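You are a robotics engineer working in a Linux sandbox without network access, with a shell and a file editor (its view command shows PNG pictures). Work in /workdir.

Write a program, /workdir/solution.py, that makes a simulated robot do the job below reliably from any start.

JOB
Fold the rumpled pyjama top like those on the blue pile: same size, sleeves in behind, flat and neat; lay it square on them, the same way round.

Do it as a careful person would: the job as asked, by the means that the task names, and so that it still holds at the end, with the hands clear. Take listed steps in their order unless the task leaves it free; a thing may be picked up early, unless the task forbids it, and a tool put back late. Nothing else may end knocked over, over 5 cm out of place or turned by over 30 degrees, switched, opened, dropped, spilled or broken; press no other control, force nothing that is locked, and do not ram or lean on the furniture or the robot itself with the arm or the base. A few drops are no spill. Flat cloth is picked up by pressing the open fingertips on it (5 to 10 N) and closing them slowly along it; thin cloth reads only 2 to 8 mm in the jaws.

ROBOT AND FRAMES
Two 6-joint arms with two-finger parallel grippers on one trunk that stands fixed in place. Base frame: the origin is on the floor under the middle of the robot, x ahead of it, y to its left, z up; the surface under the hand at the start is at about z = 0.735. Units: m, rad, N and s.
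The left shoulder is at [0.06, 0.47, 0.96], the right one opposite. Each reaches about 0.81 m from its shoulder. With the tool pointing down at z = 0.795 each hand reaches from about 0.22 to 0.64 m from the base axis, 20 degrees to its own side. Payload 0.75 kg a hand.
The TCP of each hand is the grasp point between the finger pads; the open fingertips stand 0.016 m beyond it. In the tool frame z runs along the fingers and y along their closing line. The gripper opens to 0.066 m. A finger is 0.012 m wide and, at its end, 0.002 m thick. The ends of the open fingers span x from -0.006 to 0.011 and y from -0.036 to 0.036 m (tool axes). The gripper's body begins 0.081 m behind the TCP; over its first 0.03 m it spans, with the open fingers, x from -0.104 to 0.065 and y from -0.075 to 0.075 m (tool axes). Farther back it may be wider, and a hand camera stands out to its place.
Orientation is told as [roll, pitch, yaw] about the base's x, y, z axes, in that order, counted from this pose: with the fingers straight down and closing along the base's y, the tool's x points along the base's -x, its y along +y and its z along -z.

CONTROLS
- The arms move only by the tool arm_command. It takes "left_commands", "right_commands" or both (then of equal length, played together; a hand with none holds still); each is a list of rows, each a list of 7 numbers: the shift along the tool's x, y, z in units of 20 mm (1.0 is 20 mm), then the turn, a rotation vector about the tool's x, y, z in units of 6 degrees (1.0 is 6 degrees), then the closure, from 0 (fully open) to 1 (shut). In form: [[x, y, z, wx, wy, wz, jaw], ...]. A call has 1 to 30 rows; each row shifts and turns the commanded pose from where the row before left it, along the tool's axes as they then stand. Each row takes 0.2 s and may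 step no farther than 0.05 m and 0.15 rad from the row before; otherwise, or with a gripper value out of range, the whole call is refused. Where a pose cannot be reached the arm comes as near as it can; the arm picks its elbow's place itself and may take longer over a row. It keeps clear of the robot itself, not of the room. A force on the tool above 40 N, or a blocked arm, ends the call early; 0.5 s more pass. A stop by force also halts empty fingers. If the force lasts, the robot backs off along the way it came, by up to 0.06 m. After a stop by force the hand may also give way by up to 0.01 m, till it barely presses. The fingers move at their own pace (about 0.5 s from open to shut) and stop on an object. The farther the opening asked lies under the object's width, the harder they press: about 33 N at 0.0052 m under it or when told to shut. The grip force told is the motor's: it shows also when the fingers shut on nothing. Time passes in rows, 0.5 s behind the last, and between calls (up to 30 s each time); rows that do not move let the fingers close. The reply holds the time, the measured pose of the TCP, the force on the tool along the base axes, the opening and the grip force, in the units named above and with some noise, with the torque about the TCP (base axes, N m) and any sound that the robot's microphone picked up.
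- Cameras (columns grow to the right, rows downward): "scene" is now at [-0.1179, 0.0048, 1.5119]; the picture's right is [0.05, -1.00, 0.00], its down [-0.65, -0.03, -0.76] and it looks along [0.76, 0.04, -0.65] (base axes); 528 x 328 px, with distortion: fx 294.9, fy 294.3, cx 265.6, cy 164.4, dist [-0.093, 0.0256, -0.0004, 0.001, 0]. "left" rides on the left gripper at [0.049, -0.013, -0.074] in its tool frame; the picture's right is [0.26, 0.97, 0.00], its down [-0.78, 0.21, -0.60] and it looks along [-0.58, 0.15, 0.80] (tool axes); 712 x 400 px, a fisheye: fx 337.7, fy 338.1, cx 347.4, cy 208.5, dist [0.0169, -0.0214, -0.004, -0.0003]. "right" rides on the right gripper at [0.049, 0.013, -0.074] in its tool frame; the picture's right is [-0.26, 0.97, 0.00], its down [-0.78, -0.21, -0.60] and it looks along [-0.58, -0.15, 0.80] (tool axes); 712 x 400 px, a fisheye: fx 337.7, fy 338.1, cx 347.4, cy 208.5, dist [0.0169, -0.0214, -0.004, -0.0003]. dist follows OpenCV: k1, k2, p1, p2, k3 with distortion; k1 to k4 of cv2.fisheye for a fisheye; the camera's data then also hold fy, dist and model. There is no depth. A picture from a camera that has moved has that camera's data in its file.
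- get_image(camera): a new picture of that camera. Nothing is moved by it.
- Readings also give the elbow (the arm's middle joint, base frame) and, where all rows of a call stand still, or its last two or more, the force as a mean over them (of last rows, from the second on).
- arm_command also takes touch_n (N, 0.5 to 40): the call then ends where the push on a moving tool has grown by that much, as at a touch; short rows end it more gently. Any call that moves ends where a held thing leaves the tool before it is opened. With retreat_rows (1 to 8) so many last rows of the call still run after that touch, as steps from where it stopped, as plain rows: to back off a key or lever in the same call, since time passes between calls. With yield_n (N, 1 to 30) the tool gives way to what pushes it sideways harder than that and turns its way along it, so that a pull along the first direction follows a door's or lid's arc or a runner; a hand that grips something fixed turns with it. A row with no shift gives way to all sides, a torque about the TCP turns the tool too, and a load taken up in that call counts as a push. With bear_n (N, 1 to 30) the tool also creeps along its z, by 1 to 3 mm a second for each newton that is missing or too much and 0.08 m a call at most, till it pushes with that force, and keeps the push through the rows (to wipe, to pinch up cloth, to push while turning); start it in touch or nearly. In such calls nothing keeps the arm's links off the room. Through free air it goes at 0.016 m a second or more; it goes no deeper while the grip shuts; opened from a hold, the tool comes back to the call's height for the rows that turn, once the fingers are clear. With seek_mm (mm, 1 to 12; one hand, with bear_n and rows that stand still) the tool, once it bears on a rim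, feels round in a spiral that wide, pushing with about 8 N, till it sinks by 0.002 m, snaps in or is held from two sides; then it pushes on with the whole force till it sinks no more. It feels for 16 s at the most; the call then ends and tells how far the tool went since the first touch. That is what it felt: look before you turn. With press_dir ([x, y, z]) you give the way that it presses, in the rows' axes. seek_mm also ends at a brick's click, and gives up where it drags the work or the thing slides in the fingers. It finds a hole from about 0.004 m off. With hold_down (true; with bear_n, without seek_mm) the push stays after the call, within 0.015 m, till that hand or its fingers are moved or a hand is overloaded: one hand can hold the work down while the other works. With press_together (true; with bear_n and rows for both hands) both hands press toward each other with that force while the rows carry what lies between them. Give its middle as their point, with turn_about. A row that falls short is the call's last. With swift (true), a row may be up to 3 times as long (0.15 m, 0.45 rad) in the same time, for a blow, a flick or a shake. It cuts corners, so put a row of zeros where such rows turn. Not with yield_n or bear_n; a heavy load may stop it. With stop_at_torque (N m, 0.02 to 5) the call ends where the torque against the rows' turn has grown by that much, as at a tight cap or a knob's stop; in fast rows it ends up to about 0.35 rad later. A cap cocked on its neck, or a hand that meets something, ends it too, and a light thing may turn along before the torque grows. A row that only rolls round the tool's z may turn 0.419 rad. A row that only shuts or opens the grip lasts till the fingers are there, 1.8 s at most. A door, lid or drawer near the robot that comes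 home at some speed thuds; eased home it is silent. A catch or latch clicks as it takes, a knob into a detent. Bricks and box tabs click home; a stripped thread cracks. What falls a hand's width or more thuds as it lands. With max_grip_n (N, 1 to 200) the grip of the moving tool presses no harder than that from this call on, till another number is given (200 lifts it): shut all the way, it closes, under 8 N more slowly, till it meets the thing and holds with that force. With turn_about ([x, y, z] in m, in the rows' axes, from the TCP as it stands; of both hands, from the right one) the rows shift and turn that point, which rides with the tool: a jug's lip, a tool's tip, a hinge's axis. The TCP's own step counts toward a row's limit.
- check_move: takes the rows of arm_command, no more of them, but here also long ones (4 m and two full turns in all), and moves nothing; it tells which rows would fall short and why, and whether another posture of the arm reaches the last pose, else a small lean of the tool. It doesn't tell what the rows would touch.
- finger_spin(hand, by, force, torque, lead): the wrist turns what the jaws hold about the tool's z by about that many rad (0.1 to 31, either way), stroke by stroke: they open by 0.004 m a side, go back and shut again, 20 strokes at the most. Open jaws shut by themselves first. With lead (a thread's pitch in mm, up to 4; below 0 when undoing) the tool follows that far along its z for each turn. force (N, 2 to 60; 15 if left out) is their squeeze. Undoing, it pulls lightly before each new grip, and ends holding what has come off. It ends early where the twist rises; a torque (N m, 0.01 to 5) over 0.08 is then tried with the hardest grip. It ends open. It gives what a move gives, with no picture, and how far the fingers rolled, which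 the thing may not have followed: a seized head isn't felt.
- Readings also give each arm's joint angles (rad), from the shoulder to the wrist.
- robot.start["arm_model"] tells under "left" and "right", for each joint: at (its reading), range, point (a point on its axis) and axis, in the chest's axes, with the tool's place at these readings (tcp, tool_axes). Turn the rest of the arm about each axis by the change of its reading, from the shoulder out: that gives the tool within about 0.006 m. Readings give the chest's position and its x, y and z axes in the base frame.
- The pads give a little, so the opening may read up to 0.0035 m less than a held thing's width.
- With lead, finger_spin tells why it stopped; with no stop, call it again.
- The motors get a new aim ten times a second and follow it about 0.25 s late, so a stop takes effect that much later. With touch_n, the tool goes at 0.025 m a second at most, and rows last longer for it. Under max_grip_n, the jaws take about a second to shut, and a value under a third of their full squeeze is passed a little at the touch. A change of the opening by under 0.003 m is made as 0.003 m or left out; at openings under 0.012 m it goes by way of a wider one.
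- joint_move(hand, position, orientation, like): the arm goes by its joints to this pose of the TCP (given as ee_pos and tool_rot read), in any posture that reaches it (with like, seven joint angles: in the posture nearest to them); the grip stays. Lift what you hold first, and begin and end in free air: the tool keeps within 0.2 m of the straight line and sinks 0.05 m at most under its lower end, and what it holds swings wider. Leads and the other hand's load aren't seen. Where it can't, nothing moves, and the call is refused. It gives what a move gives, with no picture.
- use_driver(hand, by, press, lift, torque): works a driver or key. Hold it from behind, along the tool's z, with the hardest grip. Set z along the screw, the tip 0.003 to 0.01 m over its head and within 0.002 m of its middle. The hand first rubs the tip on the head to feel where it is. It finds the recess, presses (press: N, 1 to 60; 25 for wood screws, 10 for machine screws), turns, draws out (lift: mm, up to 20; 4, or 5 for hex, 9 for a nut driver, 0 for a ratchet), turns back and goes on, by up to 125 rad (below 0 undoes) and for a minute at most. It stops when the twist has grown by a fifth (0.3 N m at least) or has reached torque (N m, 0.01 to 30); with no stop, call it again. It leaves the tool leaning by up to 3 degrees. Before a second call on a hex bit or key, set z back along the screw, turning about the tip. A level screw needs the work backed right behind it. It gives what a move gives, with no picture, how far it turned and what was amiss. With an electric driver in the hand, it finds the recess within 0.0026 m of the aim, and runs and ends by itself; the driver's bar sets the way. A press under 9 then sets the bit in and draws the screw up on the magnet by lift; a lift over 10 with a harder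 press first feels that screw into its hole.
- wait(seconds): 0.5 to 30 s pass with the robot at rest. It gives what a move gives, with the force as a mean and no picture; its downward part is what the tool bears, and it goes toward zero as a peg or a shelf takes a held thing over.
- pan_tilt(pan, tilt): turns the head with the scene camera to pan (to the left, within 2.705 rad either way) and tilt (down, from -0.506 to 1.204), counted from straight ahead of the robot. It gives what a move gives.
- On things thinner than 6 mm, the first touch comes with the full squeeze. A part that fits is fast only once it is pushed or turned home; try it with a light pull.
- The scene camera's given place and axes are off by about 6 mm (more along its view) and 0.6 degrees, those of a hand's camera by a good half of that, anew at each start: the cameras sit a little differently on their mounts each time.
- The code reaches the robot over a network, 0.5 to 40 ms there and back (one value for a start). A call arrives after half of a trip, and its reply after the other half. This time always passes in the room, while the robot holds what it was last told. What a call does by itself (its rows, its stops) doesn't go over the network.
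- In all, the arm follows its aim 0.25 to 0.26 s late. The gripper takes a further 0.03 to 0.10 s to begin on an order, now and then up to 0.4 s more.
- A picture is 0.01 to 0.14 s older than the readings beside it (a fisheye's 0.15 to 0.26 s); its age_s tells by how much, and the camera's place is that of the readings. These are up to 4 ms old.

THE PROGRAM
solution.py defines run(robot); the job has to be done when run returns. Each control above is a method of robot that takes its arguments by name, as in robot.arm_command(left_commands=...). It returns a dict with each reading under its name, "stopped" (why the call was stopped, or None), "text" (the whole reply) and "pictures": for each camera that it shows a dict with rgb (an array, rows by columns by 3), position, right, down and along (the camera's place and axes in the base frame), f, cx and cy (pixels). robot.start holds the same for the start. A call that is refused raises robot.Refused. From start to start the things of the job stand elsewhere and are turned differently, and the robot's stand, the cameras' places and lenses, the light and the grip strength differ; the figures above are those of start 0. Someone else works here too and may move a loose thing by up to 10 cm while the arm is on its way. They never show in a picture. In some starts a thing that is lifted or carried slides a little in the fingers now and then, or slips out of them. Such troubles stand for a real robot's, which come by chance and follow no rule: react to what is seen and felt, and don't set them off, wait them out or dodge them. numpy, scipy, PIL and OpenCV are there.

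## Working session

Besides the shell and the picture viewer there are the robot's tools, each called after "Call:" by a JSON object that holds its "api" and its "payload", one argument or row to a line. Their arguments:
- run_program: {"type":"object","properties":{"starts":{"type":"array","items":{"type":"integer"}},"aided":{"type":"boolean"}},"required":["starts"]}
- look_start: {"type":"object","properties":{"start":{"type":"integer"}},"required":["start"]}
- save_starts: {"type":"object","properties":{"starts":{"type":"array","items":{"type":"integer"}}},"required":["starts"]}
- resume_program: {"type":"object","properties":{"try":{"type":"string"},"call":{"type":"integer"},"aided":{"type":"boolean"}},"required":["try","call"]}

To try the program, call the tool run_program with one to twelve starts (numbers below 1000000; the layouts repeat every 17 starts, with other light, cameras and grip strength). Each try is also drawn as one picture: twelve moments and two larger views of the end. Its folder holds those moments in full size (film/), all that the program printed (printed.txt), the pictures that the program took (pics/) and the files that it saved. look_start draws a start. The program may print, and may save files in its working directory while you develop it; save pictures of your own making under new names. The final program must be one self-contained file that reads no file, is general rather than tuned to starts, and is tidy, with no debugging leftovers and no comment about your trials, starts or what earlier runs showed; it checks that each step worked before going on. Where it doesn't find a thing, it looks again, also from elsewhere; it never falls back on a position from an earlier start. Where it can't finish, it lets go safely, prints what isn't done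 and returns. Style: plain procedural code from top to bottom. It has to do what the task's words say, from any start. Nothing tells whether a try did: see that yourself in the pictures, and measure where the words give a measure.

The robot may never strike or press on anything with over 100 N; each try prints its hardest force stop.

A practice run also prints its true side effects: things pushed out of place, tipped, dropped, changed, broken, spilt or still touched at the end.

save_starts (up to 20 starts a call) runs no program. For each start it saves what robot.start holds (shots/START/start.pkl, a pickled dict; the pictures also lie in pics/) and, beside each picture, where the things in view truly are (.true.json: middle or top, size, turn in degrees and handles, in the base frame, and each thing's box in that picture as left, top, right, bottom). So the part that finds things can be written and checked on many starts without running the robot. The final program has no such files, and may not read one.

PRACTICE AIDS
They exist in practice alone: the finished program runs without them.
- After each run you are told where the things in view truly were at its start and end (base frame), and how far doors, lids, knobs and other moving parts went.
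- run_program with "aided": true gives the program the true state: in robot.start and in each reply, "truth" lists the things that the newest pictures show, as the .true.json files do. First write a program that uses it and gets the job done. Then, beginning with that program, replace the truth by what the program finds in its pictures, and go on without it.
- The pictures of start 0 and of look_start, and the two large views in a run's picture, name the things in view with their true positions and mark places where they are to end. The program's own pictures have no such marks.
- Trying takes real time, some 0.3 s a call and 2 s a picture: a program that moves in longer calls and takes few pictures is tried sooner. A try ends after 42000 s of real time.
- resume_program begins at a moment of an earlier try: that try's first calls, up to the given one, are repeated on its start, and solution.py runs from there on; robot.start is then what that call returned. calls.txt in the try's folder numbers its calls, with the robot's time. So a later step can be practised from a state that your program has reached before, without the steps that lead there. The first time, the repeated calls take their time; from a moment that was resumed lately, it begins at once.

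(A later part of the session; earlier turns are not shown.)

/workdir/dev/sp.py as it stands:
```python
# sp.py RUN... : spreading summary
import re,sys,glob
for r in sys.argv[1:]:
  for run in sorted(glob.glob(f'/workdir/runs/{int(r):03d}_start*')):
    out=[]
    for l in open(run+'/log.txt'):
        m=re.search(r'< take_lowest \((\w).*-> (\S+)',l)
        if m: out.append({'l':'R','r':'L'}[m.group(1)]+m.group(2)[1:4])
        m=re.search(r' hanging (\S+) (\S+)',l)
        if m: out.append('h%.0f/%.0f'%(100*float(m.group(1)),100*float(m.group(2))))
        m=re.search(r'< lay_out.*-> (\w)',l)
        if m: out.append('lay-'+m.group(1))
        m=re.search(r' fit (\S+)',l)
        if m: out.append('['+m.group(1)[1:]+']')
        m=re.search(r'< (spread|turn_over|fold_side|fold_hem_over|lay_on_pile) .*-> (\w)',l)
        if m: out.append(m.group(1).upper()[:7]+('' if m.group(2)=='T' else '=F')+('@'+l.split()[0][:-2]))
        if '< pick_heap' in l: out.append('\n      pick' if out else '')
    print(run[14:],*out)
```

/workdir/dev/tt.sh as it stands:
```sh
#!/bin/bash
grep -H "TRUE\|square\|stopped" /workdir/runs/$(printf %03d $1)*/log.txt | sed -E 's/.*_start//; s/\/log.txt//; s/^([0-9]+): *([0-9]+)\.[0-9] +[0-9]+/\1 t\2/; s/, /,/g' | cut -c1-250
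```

Call:
{"api": "run_program", "payload": {
  "starts": [136,137,139,140,141,143,144,146,148,149,150,152],
  "aided": true
}}

```text
start 136: the program ran to its end; ended at 331 s after 213 calls; force stops 0; side effects: none; picture: runs/049_start136/film.png
truly, at the start (base frame, m): rumpled pyjama top middle [0.494, 0.036, 0.757], its own corners (two of the hem, then the upper outer ends) [[0.439, 0.031, 0.738], [0.5, 0.04, 0.737], [0.504, -0.034, 0.736], [0.492, 0.159, 0.737]], the middle of its top edge [0.549, 0.053, 0.737], 22% lying open; folded pyjama top middle [0.391, 0.321, 0.766], turned -93.0 degrees; slatted drainer middle [0.32, -0.355, 0.744], turned 0.0 degrees; folded pyjama top middle [0.401, 0.321, 0.745], turned -95.0 degrees; pink soap middle [0.32, -0.47, 0.747], turned 0.0 degrees
truly, at the end (base frame, m): rumpled pyjama top middle [0.367, 0.319, 0.79], its own corners (two of the hem, then the upper outer ends) [[0.451, 0.398, 0.793], [0.456, 0.254, 0.79], [0.371, 0.348, 0.782], [0.383, 0.267, 0.797]], the middle of its top edge [0.469, 0.311, 0.783], 26% lying open; pink soap middle [0.32, -0.47, 0.747], turned 0.0 degrees; soap dish middle [0.32, -0.595, 0.75], turned 0.0 degrees; slatted drainer middle [0.32, -0.355, 0.744], turned 0.0 degrees; folded pyjama top middle [0.39, 0.317, 0.766], turned -92.0 degrees; soap lid middle [0.32, -0.72, 0.759], turned 0.0 degrees; folded pyjama top middle [0.4, 0.318, 0.745], turned -95.0 degrees

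start 137: the program ran to its end; ended at 246 s after 153 calls; force stops 0; side effects: none; picture: runs/049_start137/film.png
truly, at the start (base frame, m): rumpled pyjama top middle [0.464, 0.088, 0.757], its own corners (two of the hem, then the upper outer ends) [[0.418, 0.057, 0.738], [0.467, 0.095, 0.737], [0.507, 0.032, 0.736], [0.402, 0.195, 0.737]], the middle of its top edge [0.504, 0.13, 0.737], 22% lying open; slatted drainer middle [0.32, -0.355, 0.744], turned 0.0 degrees
truly, at the end (base frame, m): rumpled pyjama top middle [0.534, 0.41, 0.79], its own corners (two of the hem, then the upper outer ends) [[0.631, 0.434, 0.782], [0.627, 0.375, 0.787], [0.543, 0.454, 0.79], [0.548, 0.341, 0.793]], the middle of its top edge [0.625, 0.382, 0.789], 25% lying open; pink soap middle [0.32, -0.47, 0.747], turned 0.0 degrees; soap dish middle [0.32, -0.595, 0.75], turned 0.0 degrees; slatted drainer middle [0.32, -0.355, 0.744], turned 0.0 degrees; soap lid middle [0.32, -0.72, 0.759], turned 0.0 degrees; folded pyjama top middle [0.546, 0.411, 0.766], turned -102.0 degrees; folded pyjama top middle [0.556, 0.41, 0.745], turned -104.0 degrees

start 139: the program ran to its end; ended at 425 s after 256 calls; force stops 0; side effects: none; picture: runs/049_start139/film.png
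truly, at the start (base frame, m): rumpled pyjama top middle [0.435, 0.043, 0.757], its own corners (two of the hem, then the upper outer ends) [[0.379, 0.04, 0.738], [0.441, 0.047, 0.737], [0.442, -0.027, 0.736], [0.436, 0.166, 0.737]], the middle of its top edge [0.49, 0.059, 0.737], 22% lying open; folded pyjama top middle [0.432, 0.344, 0.766], turned -86.0 degrees; folded pyjama top middle [0.444, 0.35, 0.745], turned -89.0 degrees; slatted drainer middle [0.32, -0.355, 0.744], turned 0.0 degrees
truly, at the end (base frame, m): rumpled pyjama top middle [0.421, 0.338, 0.79], its own corners (two of the hem, then the upper outer ends) [[0.508, 0.389, 0.793], [0.531, 0.317, 0.788], [0.417, 0.398, 0.786], [0.456, 0.298, 0.795]], the middle of its top edge [0.524, 0.328, 0.789], 25% lying open; pink soap middle [0.32, -0.47, 0.747], turned 0.0 degrees; soap dish middle [0.32, -0.595, 0.75], turned 0.0 degrees; slatted drainer middle [0.32, -0.355, 0.744], turned 0.0 degrees; folded pyjama top middle [0.428, 0.336, 0.766], turned -78.0 degrees; soap lid middle [0.32, -0.72, 0.759], turned 0.0 degrees; folded pyjama top middle [0.438, 0.349, 0.745], turned -81.0 degrees

start 140: the program ran to its end; ended at 643 s after 401 calls; force stops 0; side effects: none; picture: runs/049_start140/film.png
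truly, at the start (base frame, m): rumpled pyjama top middle [0.501, 0.026, 0.757], its own corners (two of the hem, then the upper outer ends) [[0.445, 0.025, 0.738], [0.507, 0.03, 0.737], [0.506, -0.044, 0.736], [0.506, 0.149, 0.737]], the middle of its top edge [0.557, 0.04, 0.737], 22% lying open; folded pyjama top middle [0.461, 0.38, 0.766], turned -104.0 degrees; folded pyjama top middle [0.471, 0.38, 0.745], turned -107.0 degrees; slatted drainer middle [0.37, -0.305, 0.744], turned 0.0 degrees
truly, at the end (base frame, m): rumpled pyjama top middle [0.453, 0.385, 0.789], its own corners (two of the hem, then the upper outer ends) [[0.554, 0.402, 0.792], [0.53, 0.319, 0.788], [0.494, 0.4, 0.782], [0.447, 0.331, 0.802]], the middle of its top edge [0.553, 0.356, 0.786], 26% lying open; soap dish middle [0.37, -0.545, 0.75], turned 0.0 degrees; pink soap middle [0.37, -0.42, 0.747], turned 0.0 degrees; soap lid middle [0.37, -0.67, 0.759], turned 0.0 degrees; folded pyjama top middle [0.451, 0.382, 0.766], turned -107.0 degrees; slatted drainer middle [0.37, -0.305, 0.744], turned 0.0 degrees; folded pyjama top middle [0.461, 0.384, 0.745], turned -110.0 degrees

start 141: the program ran to its end; ended at 336 s after 206 calls; force stops 0; side effects: none; picture: runs/049_start141/film.png
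truly, at the start (base frame, m): rumpled pyjama top middle [0.477, 0.055, 0.757], its own corners (two of the hem, then the upper outer ends) [[0.44, 0.014, 0.738], [0.478, 0.062, 0.737], [0.531, 0.012, 0.736], [0.39, 0.143, 0.737]], the middle of its top edge [0.505, 0.106, 0.737], 22% lying open; slatted drainer middle [0.32, -0.355, 0.744], turned 0.0 degrees; folded pyjama top middle [0.475, 0.272, 0.766], turned -67.0 degrees; folded pyjama top middle [0.482, 0.28, 0.745], turned -70.0 degrees; pink soap middle [0.32, -0.47, 0.747], turned 0.0 degrees
truly, at the end (base frame, m): rumpled pyjama top middle [0.462, 0.247, 0.789], its own corners (two of the hem, then the upper outer ends) [[0.529, 0.338, 0.783], [0.553, 0.241, 0.788], [0.469, 0.28, 0.781], [0.488, 0.221, 0.79]], the middle of its top edge [0.565, 0.289, 0.778], 27% lying open; pink soap middle [0.32, -0.47, 0.747], turned 0.0 degrees; soap dish middle [0.32, -0.595, 0.75], turned 0.0 degrees; slatted drainer middle [0.32, -0.355, 0.744], turned 0.0 degrees; soap lid middle [0.32, -0.72, 0.759], turned 0.0 degrees; folded pyjama top middle [0.469, 0.257, 0.766], turned -62.0 degrees; folded pyjama top middle [0.475, 0.261, 0.745], turned -64.0 degrees

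start 143: the program ran to its end; ended at 278 s after 176 calls; force stops 0; side effects: none; picture: runs/049_start143/film.png
truly, at the start (base frame, m): rumpled pyjama top middle [0.516, 0.121, 0.757], its own corners (two of the hem, then the upper outer ends) [[0.462, 0.107, 0.738], [0.521, 0.126, 0.737], [0.537, 0.054, 0.736], [0.494, 0.242, 0.737]], the middle of its top edge [0.567, 0.147, 0.737], 22% lying open; folded pyjama top middle [0.552, 0.409, 0.766], turned -83.0 degrees; folded pyjama top middle [0.563, 0.418, 0.745], turned -86.0 degrees; slatted drainer middle [0.37, -0.305, 0.744], turned 0.0 degrees
truly, at the end (base frame, m): rumpled pyjama top middle [0.55, 0.415, 0.79], its own corners (two of the hem, then the upper outer ends) [[0.632, 0.485, 0.786], [0.646, 0.391, 0.783], [0.578, 0.441, 0.781], [0.606, 0.371, 0.797]], the middle of its top edge [0.657, 0.451, 0.778], 27% lying open; soap dish middle [0.37, -0.545, 0.75], turned 0.0 degrees; pink soap middle [0.37, -0.42, 0.747], turned 0.0 degrees; soap lid middle [0.37, -0.67, 0.759], turned 0.0 degrees; slatted drainer middle [0.37, -0.305, 0.744], turned 0.0 degrees; folded pyjama top middle [0.563, 0.409, 0.766], turned -83.0 degrees; folded pyjama top middle [0.575, 0.419, 0.745], turned -86.0 degrees

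start 144: the program ran to its end; ended at 242 s after 154 calls; force stops 0; side effects: none; picture: runs/049_start144/film.png
truly, at the start (base frame, m): rumpled pyjama top middle [0.477, 0.047, 0.757], its own corners (two of the hem, then the upper outer ends) [[0.439, 0.007, 0.738], [0.479, 0.054, 0.737], [0.531, 0.002, 0.736], [0.394, 0.137, 0.736]], the middle of its top edge [0.507, 0.097, 0.737], 22% lying open; slatted drainer middle [0.32, -0.355, 0.744], turned 0.0 degrees; pink soap middle [0.32, -0.47, 0.747], turned 0.0 degrees
truly, at the end (base frame, m): rumpled pyjama top middle [0.438, 0.41, 0.792], its own corners (two of the hem, then the upper outer ends) [[0.532, 0.441, 0.786], [0.531, 0.383, 0.787], [0.452, 0.462, 0.784], [0.459, 0.351, 0.798]], the middle of its top edge [0.546, 0.406, 0.778], 25% lying open; pink soap middle [0.32, -0.47, 0.747], turned 0.0 degrees; soap dish middle [0.32, -0.595, 0.75], turned 0.0 degrees; slatted drainer middle [0.32, -0.355, 0.744], turned 0.0 degrees; folded pyjama top middle [0.456, 0.404, 0.766], turned -87.0 degrees; soap lid middle [0.32, -0.72, 0.759], turned 0.0 degrees; folded pyjama top middle [0.467, 0.409, 0.745], turned -90.0 degrees

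start 146: the program ran to its end; ended at 252 s after 157 calls; force stops 0; side effects: none; picture: runs/049_start146/film.png
truly, at the start (base frame, m): rumpled pyjama top middle [0.475, -0.005, 0.757], its own corners (two of the hem, then the upper outer ends) [[0.427, -0.033, 0.738], [0.478, 0.001, 0.737], [0.514, -0.063, 0.736], [0.42, 0.105, 0.736]], the middle of its top edge [0.517, 0.035, 0.737], 22% lying open; slatted drainer middle [0.32, -0.355, 0.744], turned 0.0 degrees; folded pyjama top middle [0.478, 0.344, 0.766], turned -59.0 degrees; folded pyjama top middle [0.484, 0.349, 0.745], turned -61.0 degrees; pink soap middle [0.32, -0.47, 0.747], turned 0.0 degrees
truly, at the end (base frame, m): rumpled pyjama top middle [0.467, 0.335, 0.79], its own corners (two of the hem, then the upper outer ends) [[0.545, 0.386, 0.792], [0.555, 0.367, 0.789], [0.435, 0.374, 0.785], [0.523, 0.31, 0.794]], the middle of its top edge [0.557, 0.389, 0.794], 25% lying open; pink soap middle [0.32, -0.47, 0.747], turned 0.0 degrees; soap dish middle [0.32, -0.595, 0.75], turned 0.0 degrees; slatted drainer middle [0.32, -0.355, 0.744], turned 0.0 degrees; soap lid middle [0.32, -0.72, 0.759], turned 0.0 degrees; folded pyjama top middle [0.481, 0.337, 0.766], turned -56.0 degrees; folded pyjama top middle [0.485, 0.342, 0.745], turned -58.0 degrees

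start 148: the program ran to its end; ended at 259 s after 162 calls; force stops 0; side effects: none; picture: runs/049_start148/film.png
truly, at the start (base frame, m): rumpled pyjama top middle [0.452, -0.024, 0.757], its own corners (two of the hem, then the upper outer ends) [[0.404, -0.053, 0.738], [0.455, -0.018, 0.737], [0.492, -0.082, 0.736], [0.395, 0.085, 0.736]], the middle of its top edge [0.493, 0.016, 0.737], 22% lying open; folded pyjama top middle [0.489, 0.314, 0.766], turned -116.0 degrees; folded pyjama top middle [0.497, 0.318, 0.745], turned -119.0 degrees; slatted drainer middle [0.32, -0.355, 0.744], turned 0.0 degrees; pink soap middle [0.32, -0.47, 0.747], turned 0.0 degrees
truly, at the end (base frame, m): rumpled pyjama top middle [0.48, 0.328, 0.789], its own corners (two of the hem, then the upper outer ends) [[0.578, 0.321, 0.782], [0.555, 0.269, 0.785], [0.51, 0.376, 0.782], [0.456, 0.262, 0.79]], the middle of its top edge [0.569, 0.285, 0.792], 27% lying open; pink soap middle [0.32, -0.47, 0.747], turned 0.0 degrees; soap dish middle [0.32, -0.595, 0.75], turned 0.0 degrees; slatted drainer middle [0.32, -0.355, 0.744], turned 0.0 degrees; soap lid middle [0.32, -0.72, 0.759], turned 0.0 degrees; folded pyjama top middle [0.492, 0.324, 0.766], turned -119.0 degrees; folded pyjama top middle [0.5, 0.327, 0.745], turned -122.0 degrees

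start 149: the program ran to its end; ended at 260 s after 159 calls; force stops 0; side effects: none; picture: runs/049_start149/film.png
truly, at the start (base frame, m): rumpled pyjama top middle [0.511, -0.015, 0.757], its own corners (two of the hem, then the upper outer ends) [[0.463, -0.043, 0.738], [0.514, -0.009, 0.737], [0.55, -0.073, 0.736], [0.455, 0.095, 0.737]], the middle of its top edge [0.553, 0.025, 0.737], 22% lying open; slatted drainer middle [0.32, -0.355, 0.744], turned 0.0 degrees; folded pyjama top middle [0.583, 0.31, 0.766], turned -58.0 degrees
truly, at the end (base frame, m): rumpled pyjama top middle [0.58, 0.298, 0.79], its own corners (two of the hem, then the upper outer ends) [[0.641, 0.383, 0.79], [0.672, 0.33, 0.785], [0.576, 0.343, 0.781], [0.631, 0.258, 0.797]], the middle of its top edge [0.666, 0.352, 0.788], 25% lying open; pink soap middle [0.32, -0.47, 0.747], turned 0.0 degrees; soap dish middle [0.32, -0.595, 0.75], turned 0.0 degrees; slatted drainer middle [0.32, -0.355, 0.744], turned 0.0 degrees; soap lid middle [0.32, -0.72, 0.759], turned 0.0 degrees

start 150: the program ran to its end; ended at 244 s after 159 calls; force stops 0; side effects: none; picture: runs/049_start150/film.png
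truly, at the start (base frame, m): rumpled pyjama top middle [0.478, -0.007, 0.757], its own corners (two of the hem, then the upper outer ends) [[0.424, -0.022, 0.738], [0.483, -0.002, 0.737], [0.5, -0.074, 0.736], [0.454, 0.114, 0.737]], the middle of its top edge [0.529, 0.019, 0.737], 22% lying open; slatted drainer middle [0.32, -0.355, 0.744], turned 0.0 degrees; pink soap middle [0.32, -0.47, 0.747], turned 0.0 degrees
truly, at the end (base frame, m): rumpled pyjama top middle [0.553, 0.388, 0.789], its own corners (two of the hem, then the upper outer ends) [[0.632, 0.444, 0.791], [0.654, 0.374, 0.787], [0.564, 0.439, 0.785], [0.587, 0.332, 0.793]], the middle of its top edge [0.656, 0.407, 0.786], 26% lying open; pink soap middle [0.32, -0.47, 0.747], turned 0.0 degrees; soap dish middle [0.32, -0.595, 0.75], turned 0.0 degrees; slatted drainer middle [0.32, -0.355, 0.744], turned 0.0 degrees; soap lid middle [0.32, -0.72, 0.759], turned 0.0 degrees; folded pyjama top middle [0.558, 0.385, 0.766], turned -82.0 degrees; folded pyjama top middle [0.569, 0.395, 0.745], turned -84.0 degrees

start 152: the program ran to its end; ended at 264 s after 172 calls; force stops 1, the hardest at 51 N; side effects: none; picture: runs/049_start152/film.png
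truly, at the start (base frame, m): rumpled pyjama top middle [0.453, 0.066, 0.757], its own corners (two of the hem, then the upper outer ends) [[0.397, 0.063, 0.738], [0.459, 0.07, 0.737], [0.46, -0.004, 0.736], [0.455, 0.189, 0.737]], the middle of its top edge [0.508, 0.082, 0.737], 22% lying open; slatted drainer middle [0.32, -0.355, 0.744], turned 0.0 degrees; folded pyjama top middle [0.537, 0.362, 0.766], turned -104.0 degrees; folded pyjama top middle [0.547, 0.362, 0.745], turned -106.0 degrees; pink soap middle [0.32, -0.47, 0.747], turned 0.0 degrees
truly, at the end (base frame, m): rumpled pyjama top middle [0.529, 0.368, 0.79], its own corners (two of the hem, then the upper outer ends) [[0.621, 0.385, 0.794], [0.608, 0.312, 0.787], [0.548, 0.396, 0.782], [0.547, 0.312, 0.795]], the middle of its top edge [0.631, 0.341, 0.787], 26% lying open; pink soap middle [0.32, -0.47, 0.747], turned 0.0 degrees; soap dish middle [0.32, -0.595, 0.75], turned 0.0 degrees; slatted drainer middle [0.32, -0.355, 0.744], turned 0.0 degrees; soap lid middle [0.32, -0.72, 0.759], turned 0.0 degrees; folded pyjama top middle [0.526, 0.363, 0.766], turned -110.0 degrees; folded pyjama top middle [0.536, 0.366, 0.745], turned -112.0 degrees
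```

```bash
cd /workdir/dev; ./tt.sh 49 | grep -v "wiped\|TRUE laid" | cut -c1-200; python3 sp.py 49 | cut -c1-260; python3 hm.py 49 | cut -c1-150; cat fv.py
```

```text
136 t313 square [-0.012  0.019] 0.0 [[4,-8,-10,-10,-8,2,10],[-6,-4,0,2,6,8,10],[-4,-2,-8,-8,-5,-4,-2],[4,8,10,10,9,10,-2]]
136 t331 TRUE end centre [-23,1,13] top 41 corners [[-116,-83,19],[-112,99,5],[64,-103,9],[79,84,26]] neck [79,-3,6] hem [58,83,16] [68,-61,13] 0.26
137 t227 square [-0.004  0.002] 0.0 [[12,-5,-2,0,-1,-1,2],[4,4,5,4,-1,-2,-2],[-2,-1,0,-1,-2,-2,-2],[6,7,3,2,1,-1,-1]]
137 t246 TRUE end centre [-12,-3,13] top 41 corners [[-103,-91,20],[-95,84,18],[89,91,2],[91,-84,5]] neck [83,-12,12] hem [78,40,5] [87,-18,10] 0.25
139 t406 square [-0.005 -0.003] 0.0 [[12,2,4,14,24,19,20],[-8,-5,0,1,3,8,7],[-1,0,1,0,-1,-2,0],[0,0,1,0,0,0,4]]
139 t424 TRUE end centre [-6,3,13] top 38 corners [[-97,-78,17],[-91,102,15],[78,-104,7],[108,68,8]] neck [92,-28,12] hem [89,35,16] [97,-40,11] 0.25
140 t250 square [ 0.007 -0.002] 0.0 [[41,26,26,27,23,21,22],[8,11,11,9,8,5,2],[0,-1,0,-1,0,1,1],[2,4,2,-1,-2,-1,-4]]
140 t262   #167 3  r[0.428 0.094 0.809] e[ 8. -2.  9.] F[ 9. 15.  3.] w19.0 q4=-0.0 !! stopped in row 2 (right hand): the held thing left the tool; the commanded pose is now the measured one
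140 t624 square [0.007 0.007] 0.0 [[28,21,22,19,13,14,27],[4,8,10,8,6,5,3],[0,-1,0,0,0,0,-1],[0,2,0,-1,-2,-1,0]]
140 t642 TRUE end centre [1,3,12] top 37 corners [[-95,92,6],[-88,-84,17],[88,-92,3],[97,86,32]] neck [105,5,9] hem [93,49,15] [94,-37,11] 0.26
141 t318 square [-0.005  0.001] 0.0 [[16,-4,1,6,16,16,6],[-3,0,6,8,8,11,12],[-1,-1,-2,-3,-5,-7,-8],[6,10,13,12,9,6,4]]
141 t335 TRUE end centre [-11,-6,12] top 38 corners [[-108,-91,10],[-98,95,11],[93,-81,26],[101,68,4]] neck [100,-17,1] hem [91,43,6] [67,-54,11] 0.27
143 t258 square [-0.005  0.022] 0.0 [[10,9,15,2,0,4,14],[19,18,16,13,10,10,7],[0,-1,-1,-2,-2,-4,-2],[-4,2,2,1,-1,-2,-4]]
143 t277 TRUE end centre [-12,8,13] top 45 corners [[-115,91,3],[-88,-80,32],[83,-79,20],[88,109,7]] neck [98,30,1] hem [78,67,9] [80,-28,6] 0.27
144 t223 square [-0.005  0.016] 0.0 [[8,6,-8,-4,6,12,10],[-6,-2,0,2,4,4,6],[-4,-2,-4,-2,-2,0,0],[0,2,2,0,0,2,-4]]
144 t241 TRUE end centre [-18,7,15] top 43 corners [[-121,-40,21],[-94,100,5],[57,-98,1],[91,81,18]] neck [90,-3,1] hem [78,33,9] [74,-25,10] 0.25
146 t234 square [-0.001  0.011] 0.0 [[-2,1,1,7,8,14,14],[4,3,4,7,11,14,8],[-1,-2,0,0,-2,-4,-3],[0,0,0,0,-1,0,-2]]
146 t251 TRUE end centre [-13,6,13] top 38 corners [[-112,-67,23],[-87,103,15],[82,-83,10],[89,86,14]] neck [92,1,17] hem [80,5,15] [78,-17,12] 0.25
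148 t240 square [-0.007 -0.001] 0.0 [[14,10,0,1,-3,-4,3],[0,7,12,13,5,0,0],[0,0,0,0,0,0,0],[9,12,10,8,5,2,-2]]
148 t258 TRUE end centre [-12,-2,12] top 39 corners [[-103,-93,23],[-101,83,11],[94,-86,16],[94,88,16]] neck [86,3,15] hem [77,39,5] [82,-18,8] 0.27
149 t241 square [0.005 0.005] 0.0 [[14,2,6,7,10,14,16],[2,4,4,4,2,0,-2],[-2,-2,-2,-1,-2,-2,-2],[-2,6,3,2,-1,0,-2]]
149 t259 TRUE end centre [190,211,13] top 44 corners [[68,229,8],[178,88,30],[223,343,13],[316,189,2]] neck [274,268,11] hem [248,298,13] [281,246,8] 0.25
150 t225 square [0.002 0.004] 0.0 [[20,10,10,12,8,10,14],[2,2,4,2,2,0,-2],[-2,-1,0,-2,-2,-2,0],[-2,6,4,2,2,0,-2]]
150 t243 TRUE end centre [-5,4,12] top 42 corners [[-99,88,7],[-90,-84,25],[89,100,-4],[96,-88,9]] neck [100,8,9] hem [81,48,14] [94,-24,10] 0.26
152 t194   #125 14  r[ 0.351 -0.209  0.758] e[-30.  -3.   8.] F[ 4. -1. -1.] w51.8 q4=-0.1 !! stopped in row 8 (right hand): the force on the tool passed its limit at 51 N (the readings are from after
152 t245 square [-0.     0.006] 0.0 [[24,29,28,17,18,20,27],[12,9,6,5,4,3,3],[-1,0,0,1,1,0,0],[-1,0,-2,-2,-2,-3,-5]]
152 t263 TRUE end centre [1,6,13] top 41 corners [[-95,92,7],[-86,-88,24],[90,102,8],[103,-78,8]] neck [106,15,10] hem [82,53,17] [94,-20,10] 0.26
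049_start136  R.24 L.42 h33/24 h31/24 lay-r [.20] [.20] SPREAD=F@58 L.46 h40/32 h40/32 lay-r [.42] SPREAD@122 [.53] TURN_OV@146 [.88] TURN_OV@171 [.89] FOLD_SI@199 [.96] FOLD_HE@224 LAY_ON_@294
049_start137  R.27 L.42 h35/24 h34/23 lay-r [.47] SPREAD@77 [.72] TURN_OV@102 [.98] FOLD_SI@125 [.97] FOLD_HE@149 LAY_ON_@208
049_start139  R.27 L.44 h36/26 h36/24 lay-r [.46] SPREAD@78 [.80] TURN_OV@102 [.61] TURN_OV@127 [.83] TURN_OV@152 [.71] TURN_OV@175 [.90] L.40 h32/31 h33/31 lay-l h35/25 lay-r [.28] SPREAD@260 [.76] TURN_OV@283 [.92] FOLD_SI@304 [.97] FOLD_HE@329 LAY_ON_@387
049_start140  R.23 L.43 h26/11 R.42 h28/16 h29/22 lay-r [.41] SPREAD@101 [.64] TURN_OV@124 [.93] FOLD_SI@147 [.91] FOLD_HE@172 LAY_ON_@230 
      pick L.27 R.40 h31/25 h33/26 lay-r [.33] SPREAD@364 [.52] TURN_OV=F@384 [.48] L.49 h39/32 h39/31 lay-r [.39] SPREAD@449 [.73] TURN_OV@473 [.97] TURN_OV@499 [.93] FOLD_SI@521 [.93] FOLD_HE@545 LAY_ON_@604
049_start141  R.23 L.40 h33/32 h33/32 lay-l h35/25 lay-r [.36] SPREAD@105 [.70] TURN_OV@132 [.94] TURN_OV@156 [.89] TURN_OV@179 [.88] FOLD_SI@200 [.97] FOLD_HE@225 LAY_ON_@298
049_start143  R.23 L.43 h31/22 h32/23 lay-r [.44] SPREAD@86 [.71] TURN_OV@114 [.89] FOLD_SI@136 [.86] FOLD_HE@162 LAY_ON_@239
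049_start144  R.27 L.43 h36/26 h38/24 lay-r [.45] SPREAD@74 [.62] TURN_OV@97 [.90] FOLD_SI@119 [.99] FOLD_HE@144 LAY_ON_@204
049_start146  R.24 L.41 h33/24 h34/23 lay-r [.45] SPREAD@79 [.80] TURN_OV@103 [.95] FOLD_SI@125 [.92] FOLD_HE@148 LAY_ON_@214
049_start148  R.22 L.41 h33/23 h34/24 lay-r [.47] SPREAD@92 [.65] TURN_OV@116 [.90] FOLD_SI@138 [.95] FOLD_HE@164 LAY_ON_@222
049_start149  R.26 L.43 h34/24 h36/24 lay-r [.43] SPREAD@91 [.82] TURN_OV@116 [.96] FOLD_SI@137 [.95] FOLD_HE@161 LAY_ON_@221
049_start150  R.26 L.43 h34/25 h36/23 lay-r [.46] SPREAD@75 [.75] TURN_OV@99 [.96] FOLD_SI@120 [.99] FOLD_HE@145 LAY_ON_@205
049_start152  R.25 L.44 h26/15 h31/20 lay-r [.37] SPREAD@81 [.66] TURN_OV@105 [.87] FOLD_SI@127 [.99] FOLD_HE@152 LAY_ON_@225
049_start136  lack   13 L 216 W 173 nape  -3 hem-nape  47  23 l9.3 r4.7 r7.7 
        pile: fold-nape 196 hem-nape 23 12 fold -116
049_start137  lack    3 L 227 W 178 nape   7 hem-nape  38  27 l7.5 r8.7 
        pile: fold-nape 181 hem-nape 5 -6 fold -101
049_start139  lack    4 L 225 W 174 nape   1 hem-nape  37  19 l7.8 r8.5 
        pile: fold-nape 189 hem-nape 2 -5 fold -97
049_start140  lack   -4 L 213 W 179 nape   3 hem-nape  28   8 l8.8 r7.6 
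049_start140  lack   -5 L 222 W 178 nape   5 hem-nape  28  26 l9.0 r7.6 
        pile: fold-nape 198 hem-nape 12 11 fold -93
049_start141  lack   15 L 231 W 180 nape  -3 hem-nape  35  50 l4.9 r8.0 l7.3 
        pile: fold-nape 203 hem-nape 7 33 fold -104
049_start143  lack   19 L 233 W 186 nape   4 hem-nape  35  36 l8.4 r7.7 
        pile: fold-nape 201 hem-nape 20 15 fold -105
049_start144  lack   11 L 232 W 176 nape   1 hem-nape  50  40 l6.7 r7.4 
        pile: fold-nape 195 hem-nape 13 16 fold -105
049_start146  lack  -17 L 220 W 171 nape  -2 hem-nape  38  25 l7.3 r3.3 r6.6 
        pile: fold-nape 190 hem-nape 9 11 fold -101
049_start148  lack   17 L 224 W 177 nape   0 hem-nape  46  34 l8.6 r7.3 
        pile: fold-nape 185 hem-nape 11 2 fold -102
049_start149  lack    3 L 223 W 176 nape   6 hem-nape  29  24 l8.3 r7.3 
        pile: fold-nape 188 hem-nape 1 4 fold -93
049_start150  lack   10 L 224 W 173 nape   6 hem-nape  38  24 l7.8 r8.3 
        pile: fold-nape 192 hem-nape 18 4 fold -97
049_start152  lack    8 L 230 W 176 nape   0 hem-nape  47  41 l4.8 l9.3 
        pile: fold-nape 197 hem-nape 23 12 fold -92
# fv.py RUN START... : stacking stage: packet survey, grips, hang, laid, result (scene + hand)
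exec(open('/workdir/dev/tst.py').read())
ims=[]; r=int(sys.argv[1])
def br(im): return np.clip(im*min(2.4,205/np.percentile(im,85)),0,255).astype(np.uint8)
for s in sys.argv[2:]:
    run=f'/workdir/runs/{r:03d}_start{s}'; st=pickle.load(open(run+'/state.pkl','rb')); L=open(run+'/log.txt').read().split('\n'); P=[]; strip=pk=None
    for i,l in enumerate(L):
        m=re.search(r"^ *([\d.]+).*pic \['(\w+)'\]",l)
        if m: P.append((i,m.group(2),float(m.group(1))))
    def ld(n): return remounted(load(f'{run}/pics/{n}.png'),st['mount']) if 'scene' in n else load(f'{run}/pics/{n}.png')
    e=st['edge']-0.25
    for i,l in enumerate(L):
        before=[p for p in P if p[0]<i and 'scene' in p[1]]
        if ' widths ' in l: strip=before[-1]
        if '< find_packet' in l: pk=before[-1]
        if re.search(r'\d square ',l):
            hand=[p for p in P if p[0]>i][0]
            a=top_view(ld(strip[1]),x=(0.26+e,0.54+e),y=(-0.30+e,0.21+e),cell=0.00125).transpose(1,0,2)[::-1]
            b=top_view(ld(pk[1]),z=0.748,x=(0.28+e,0.586+e),y=(-0.27,-0.01),cell=0.00075)
            c=top_view(ld(before[-1][1]),z=0.787,x=(0.245+e,0.551+e),y=(-0.03,0.24),cell=0.00075)
            d=br(ld(hand[1])['rgb'])[:,130:560]
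            row=np.hstack([x[:400] for x in (a,b,c,d)]).copy(); cv2.putText(row,f'{s} t{hand[2]:.0f}',(3,12),0,0.45,(255,0,0)); ims.append(row)
sheet(ims,1)
```

```bash
cd /workdir/dev; python3 fv.py 49 136 137 139 141; cp ../pics/a.png ../pics/b1.png; python3 fv.py 49 143 144 146 148; cp ../pics/a.png ../pics/b2.png; python3 fv.py 49 140 149 150 152; cp ../pics/a.png ../pics/b3.png; ls ../runs/049_start136 ../runs/049_start136/film
```

```text
(1600, 1362, 3)
(1600, 1362, 3)
(2000, 1362, 3)
../runs/049_start136:
calls.txt
film
film.png
log.txt
pics
printed.txt
solution.py
state.pkl

../runs/049_start136/film:
00_0s.png
01_33s.png
02_61s.png
03_92s.png
04_134s.png
05_185s.png
06_228s.png
07_254s.png
08_280s.png
09_294s.png
10_320s.png
11_331s.png
```

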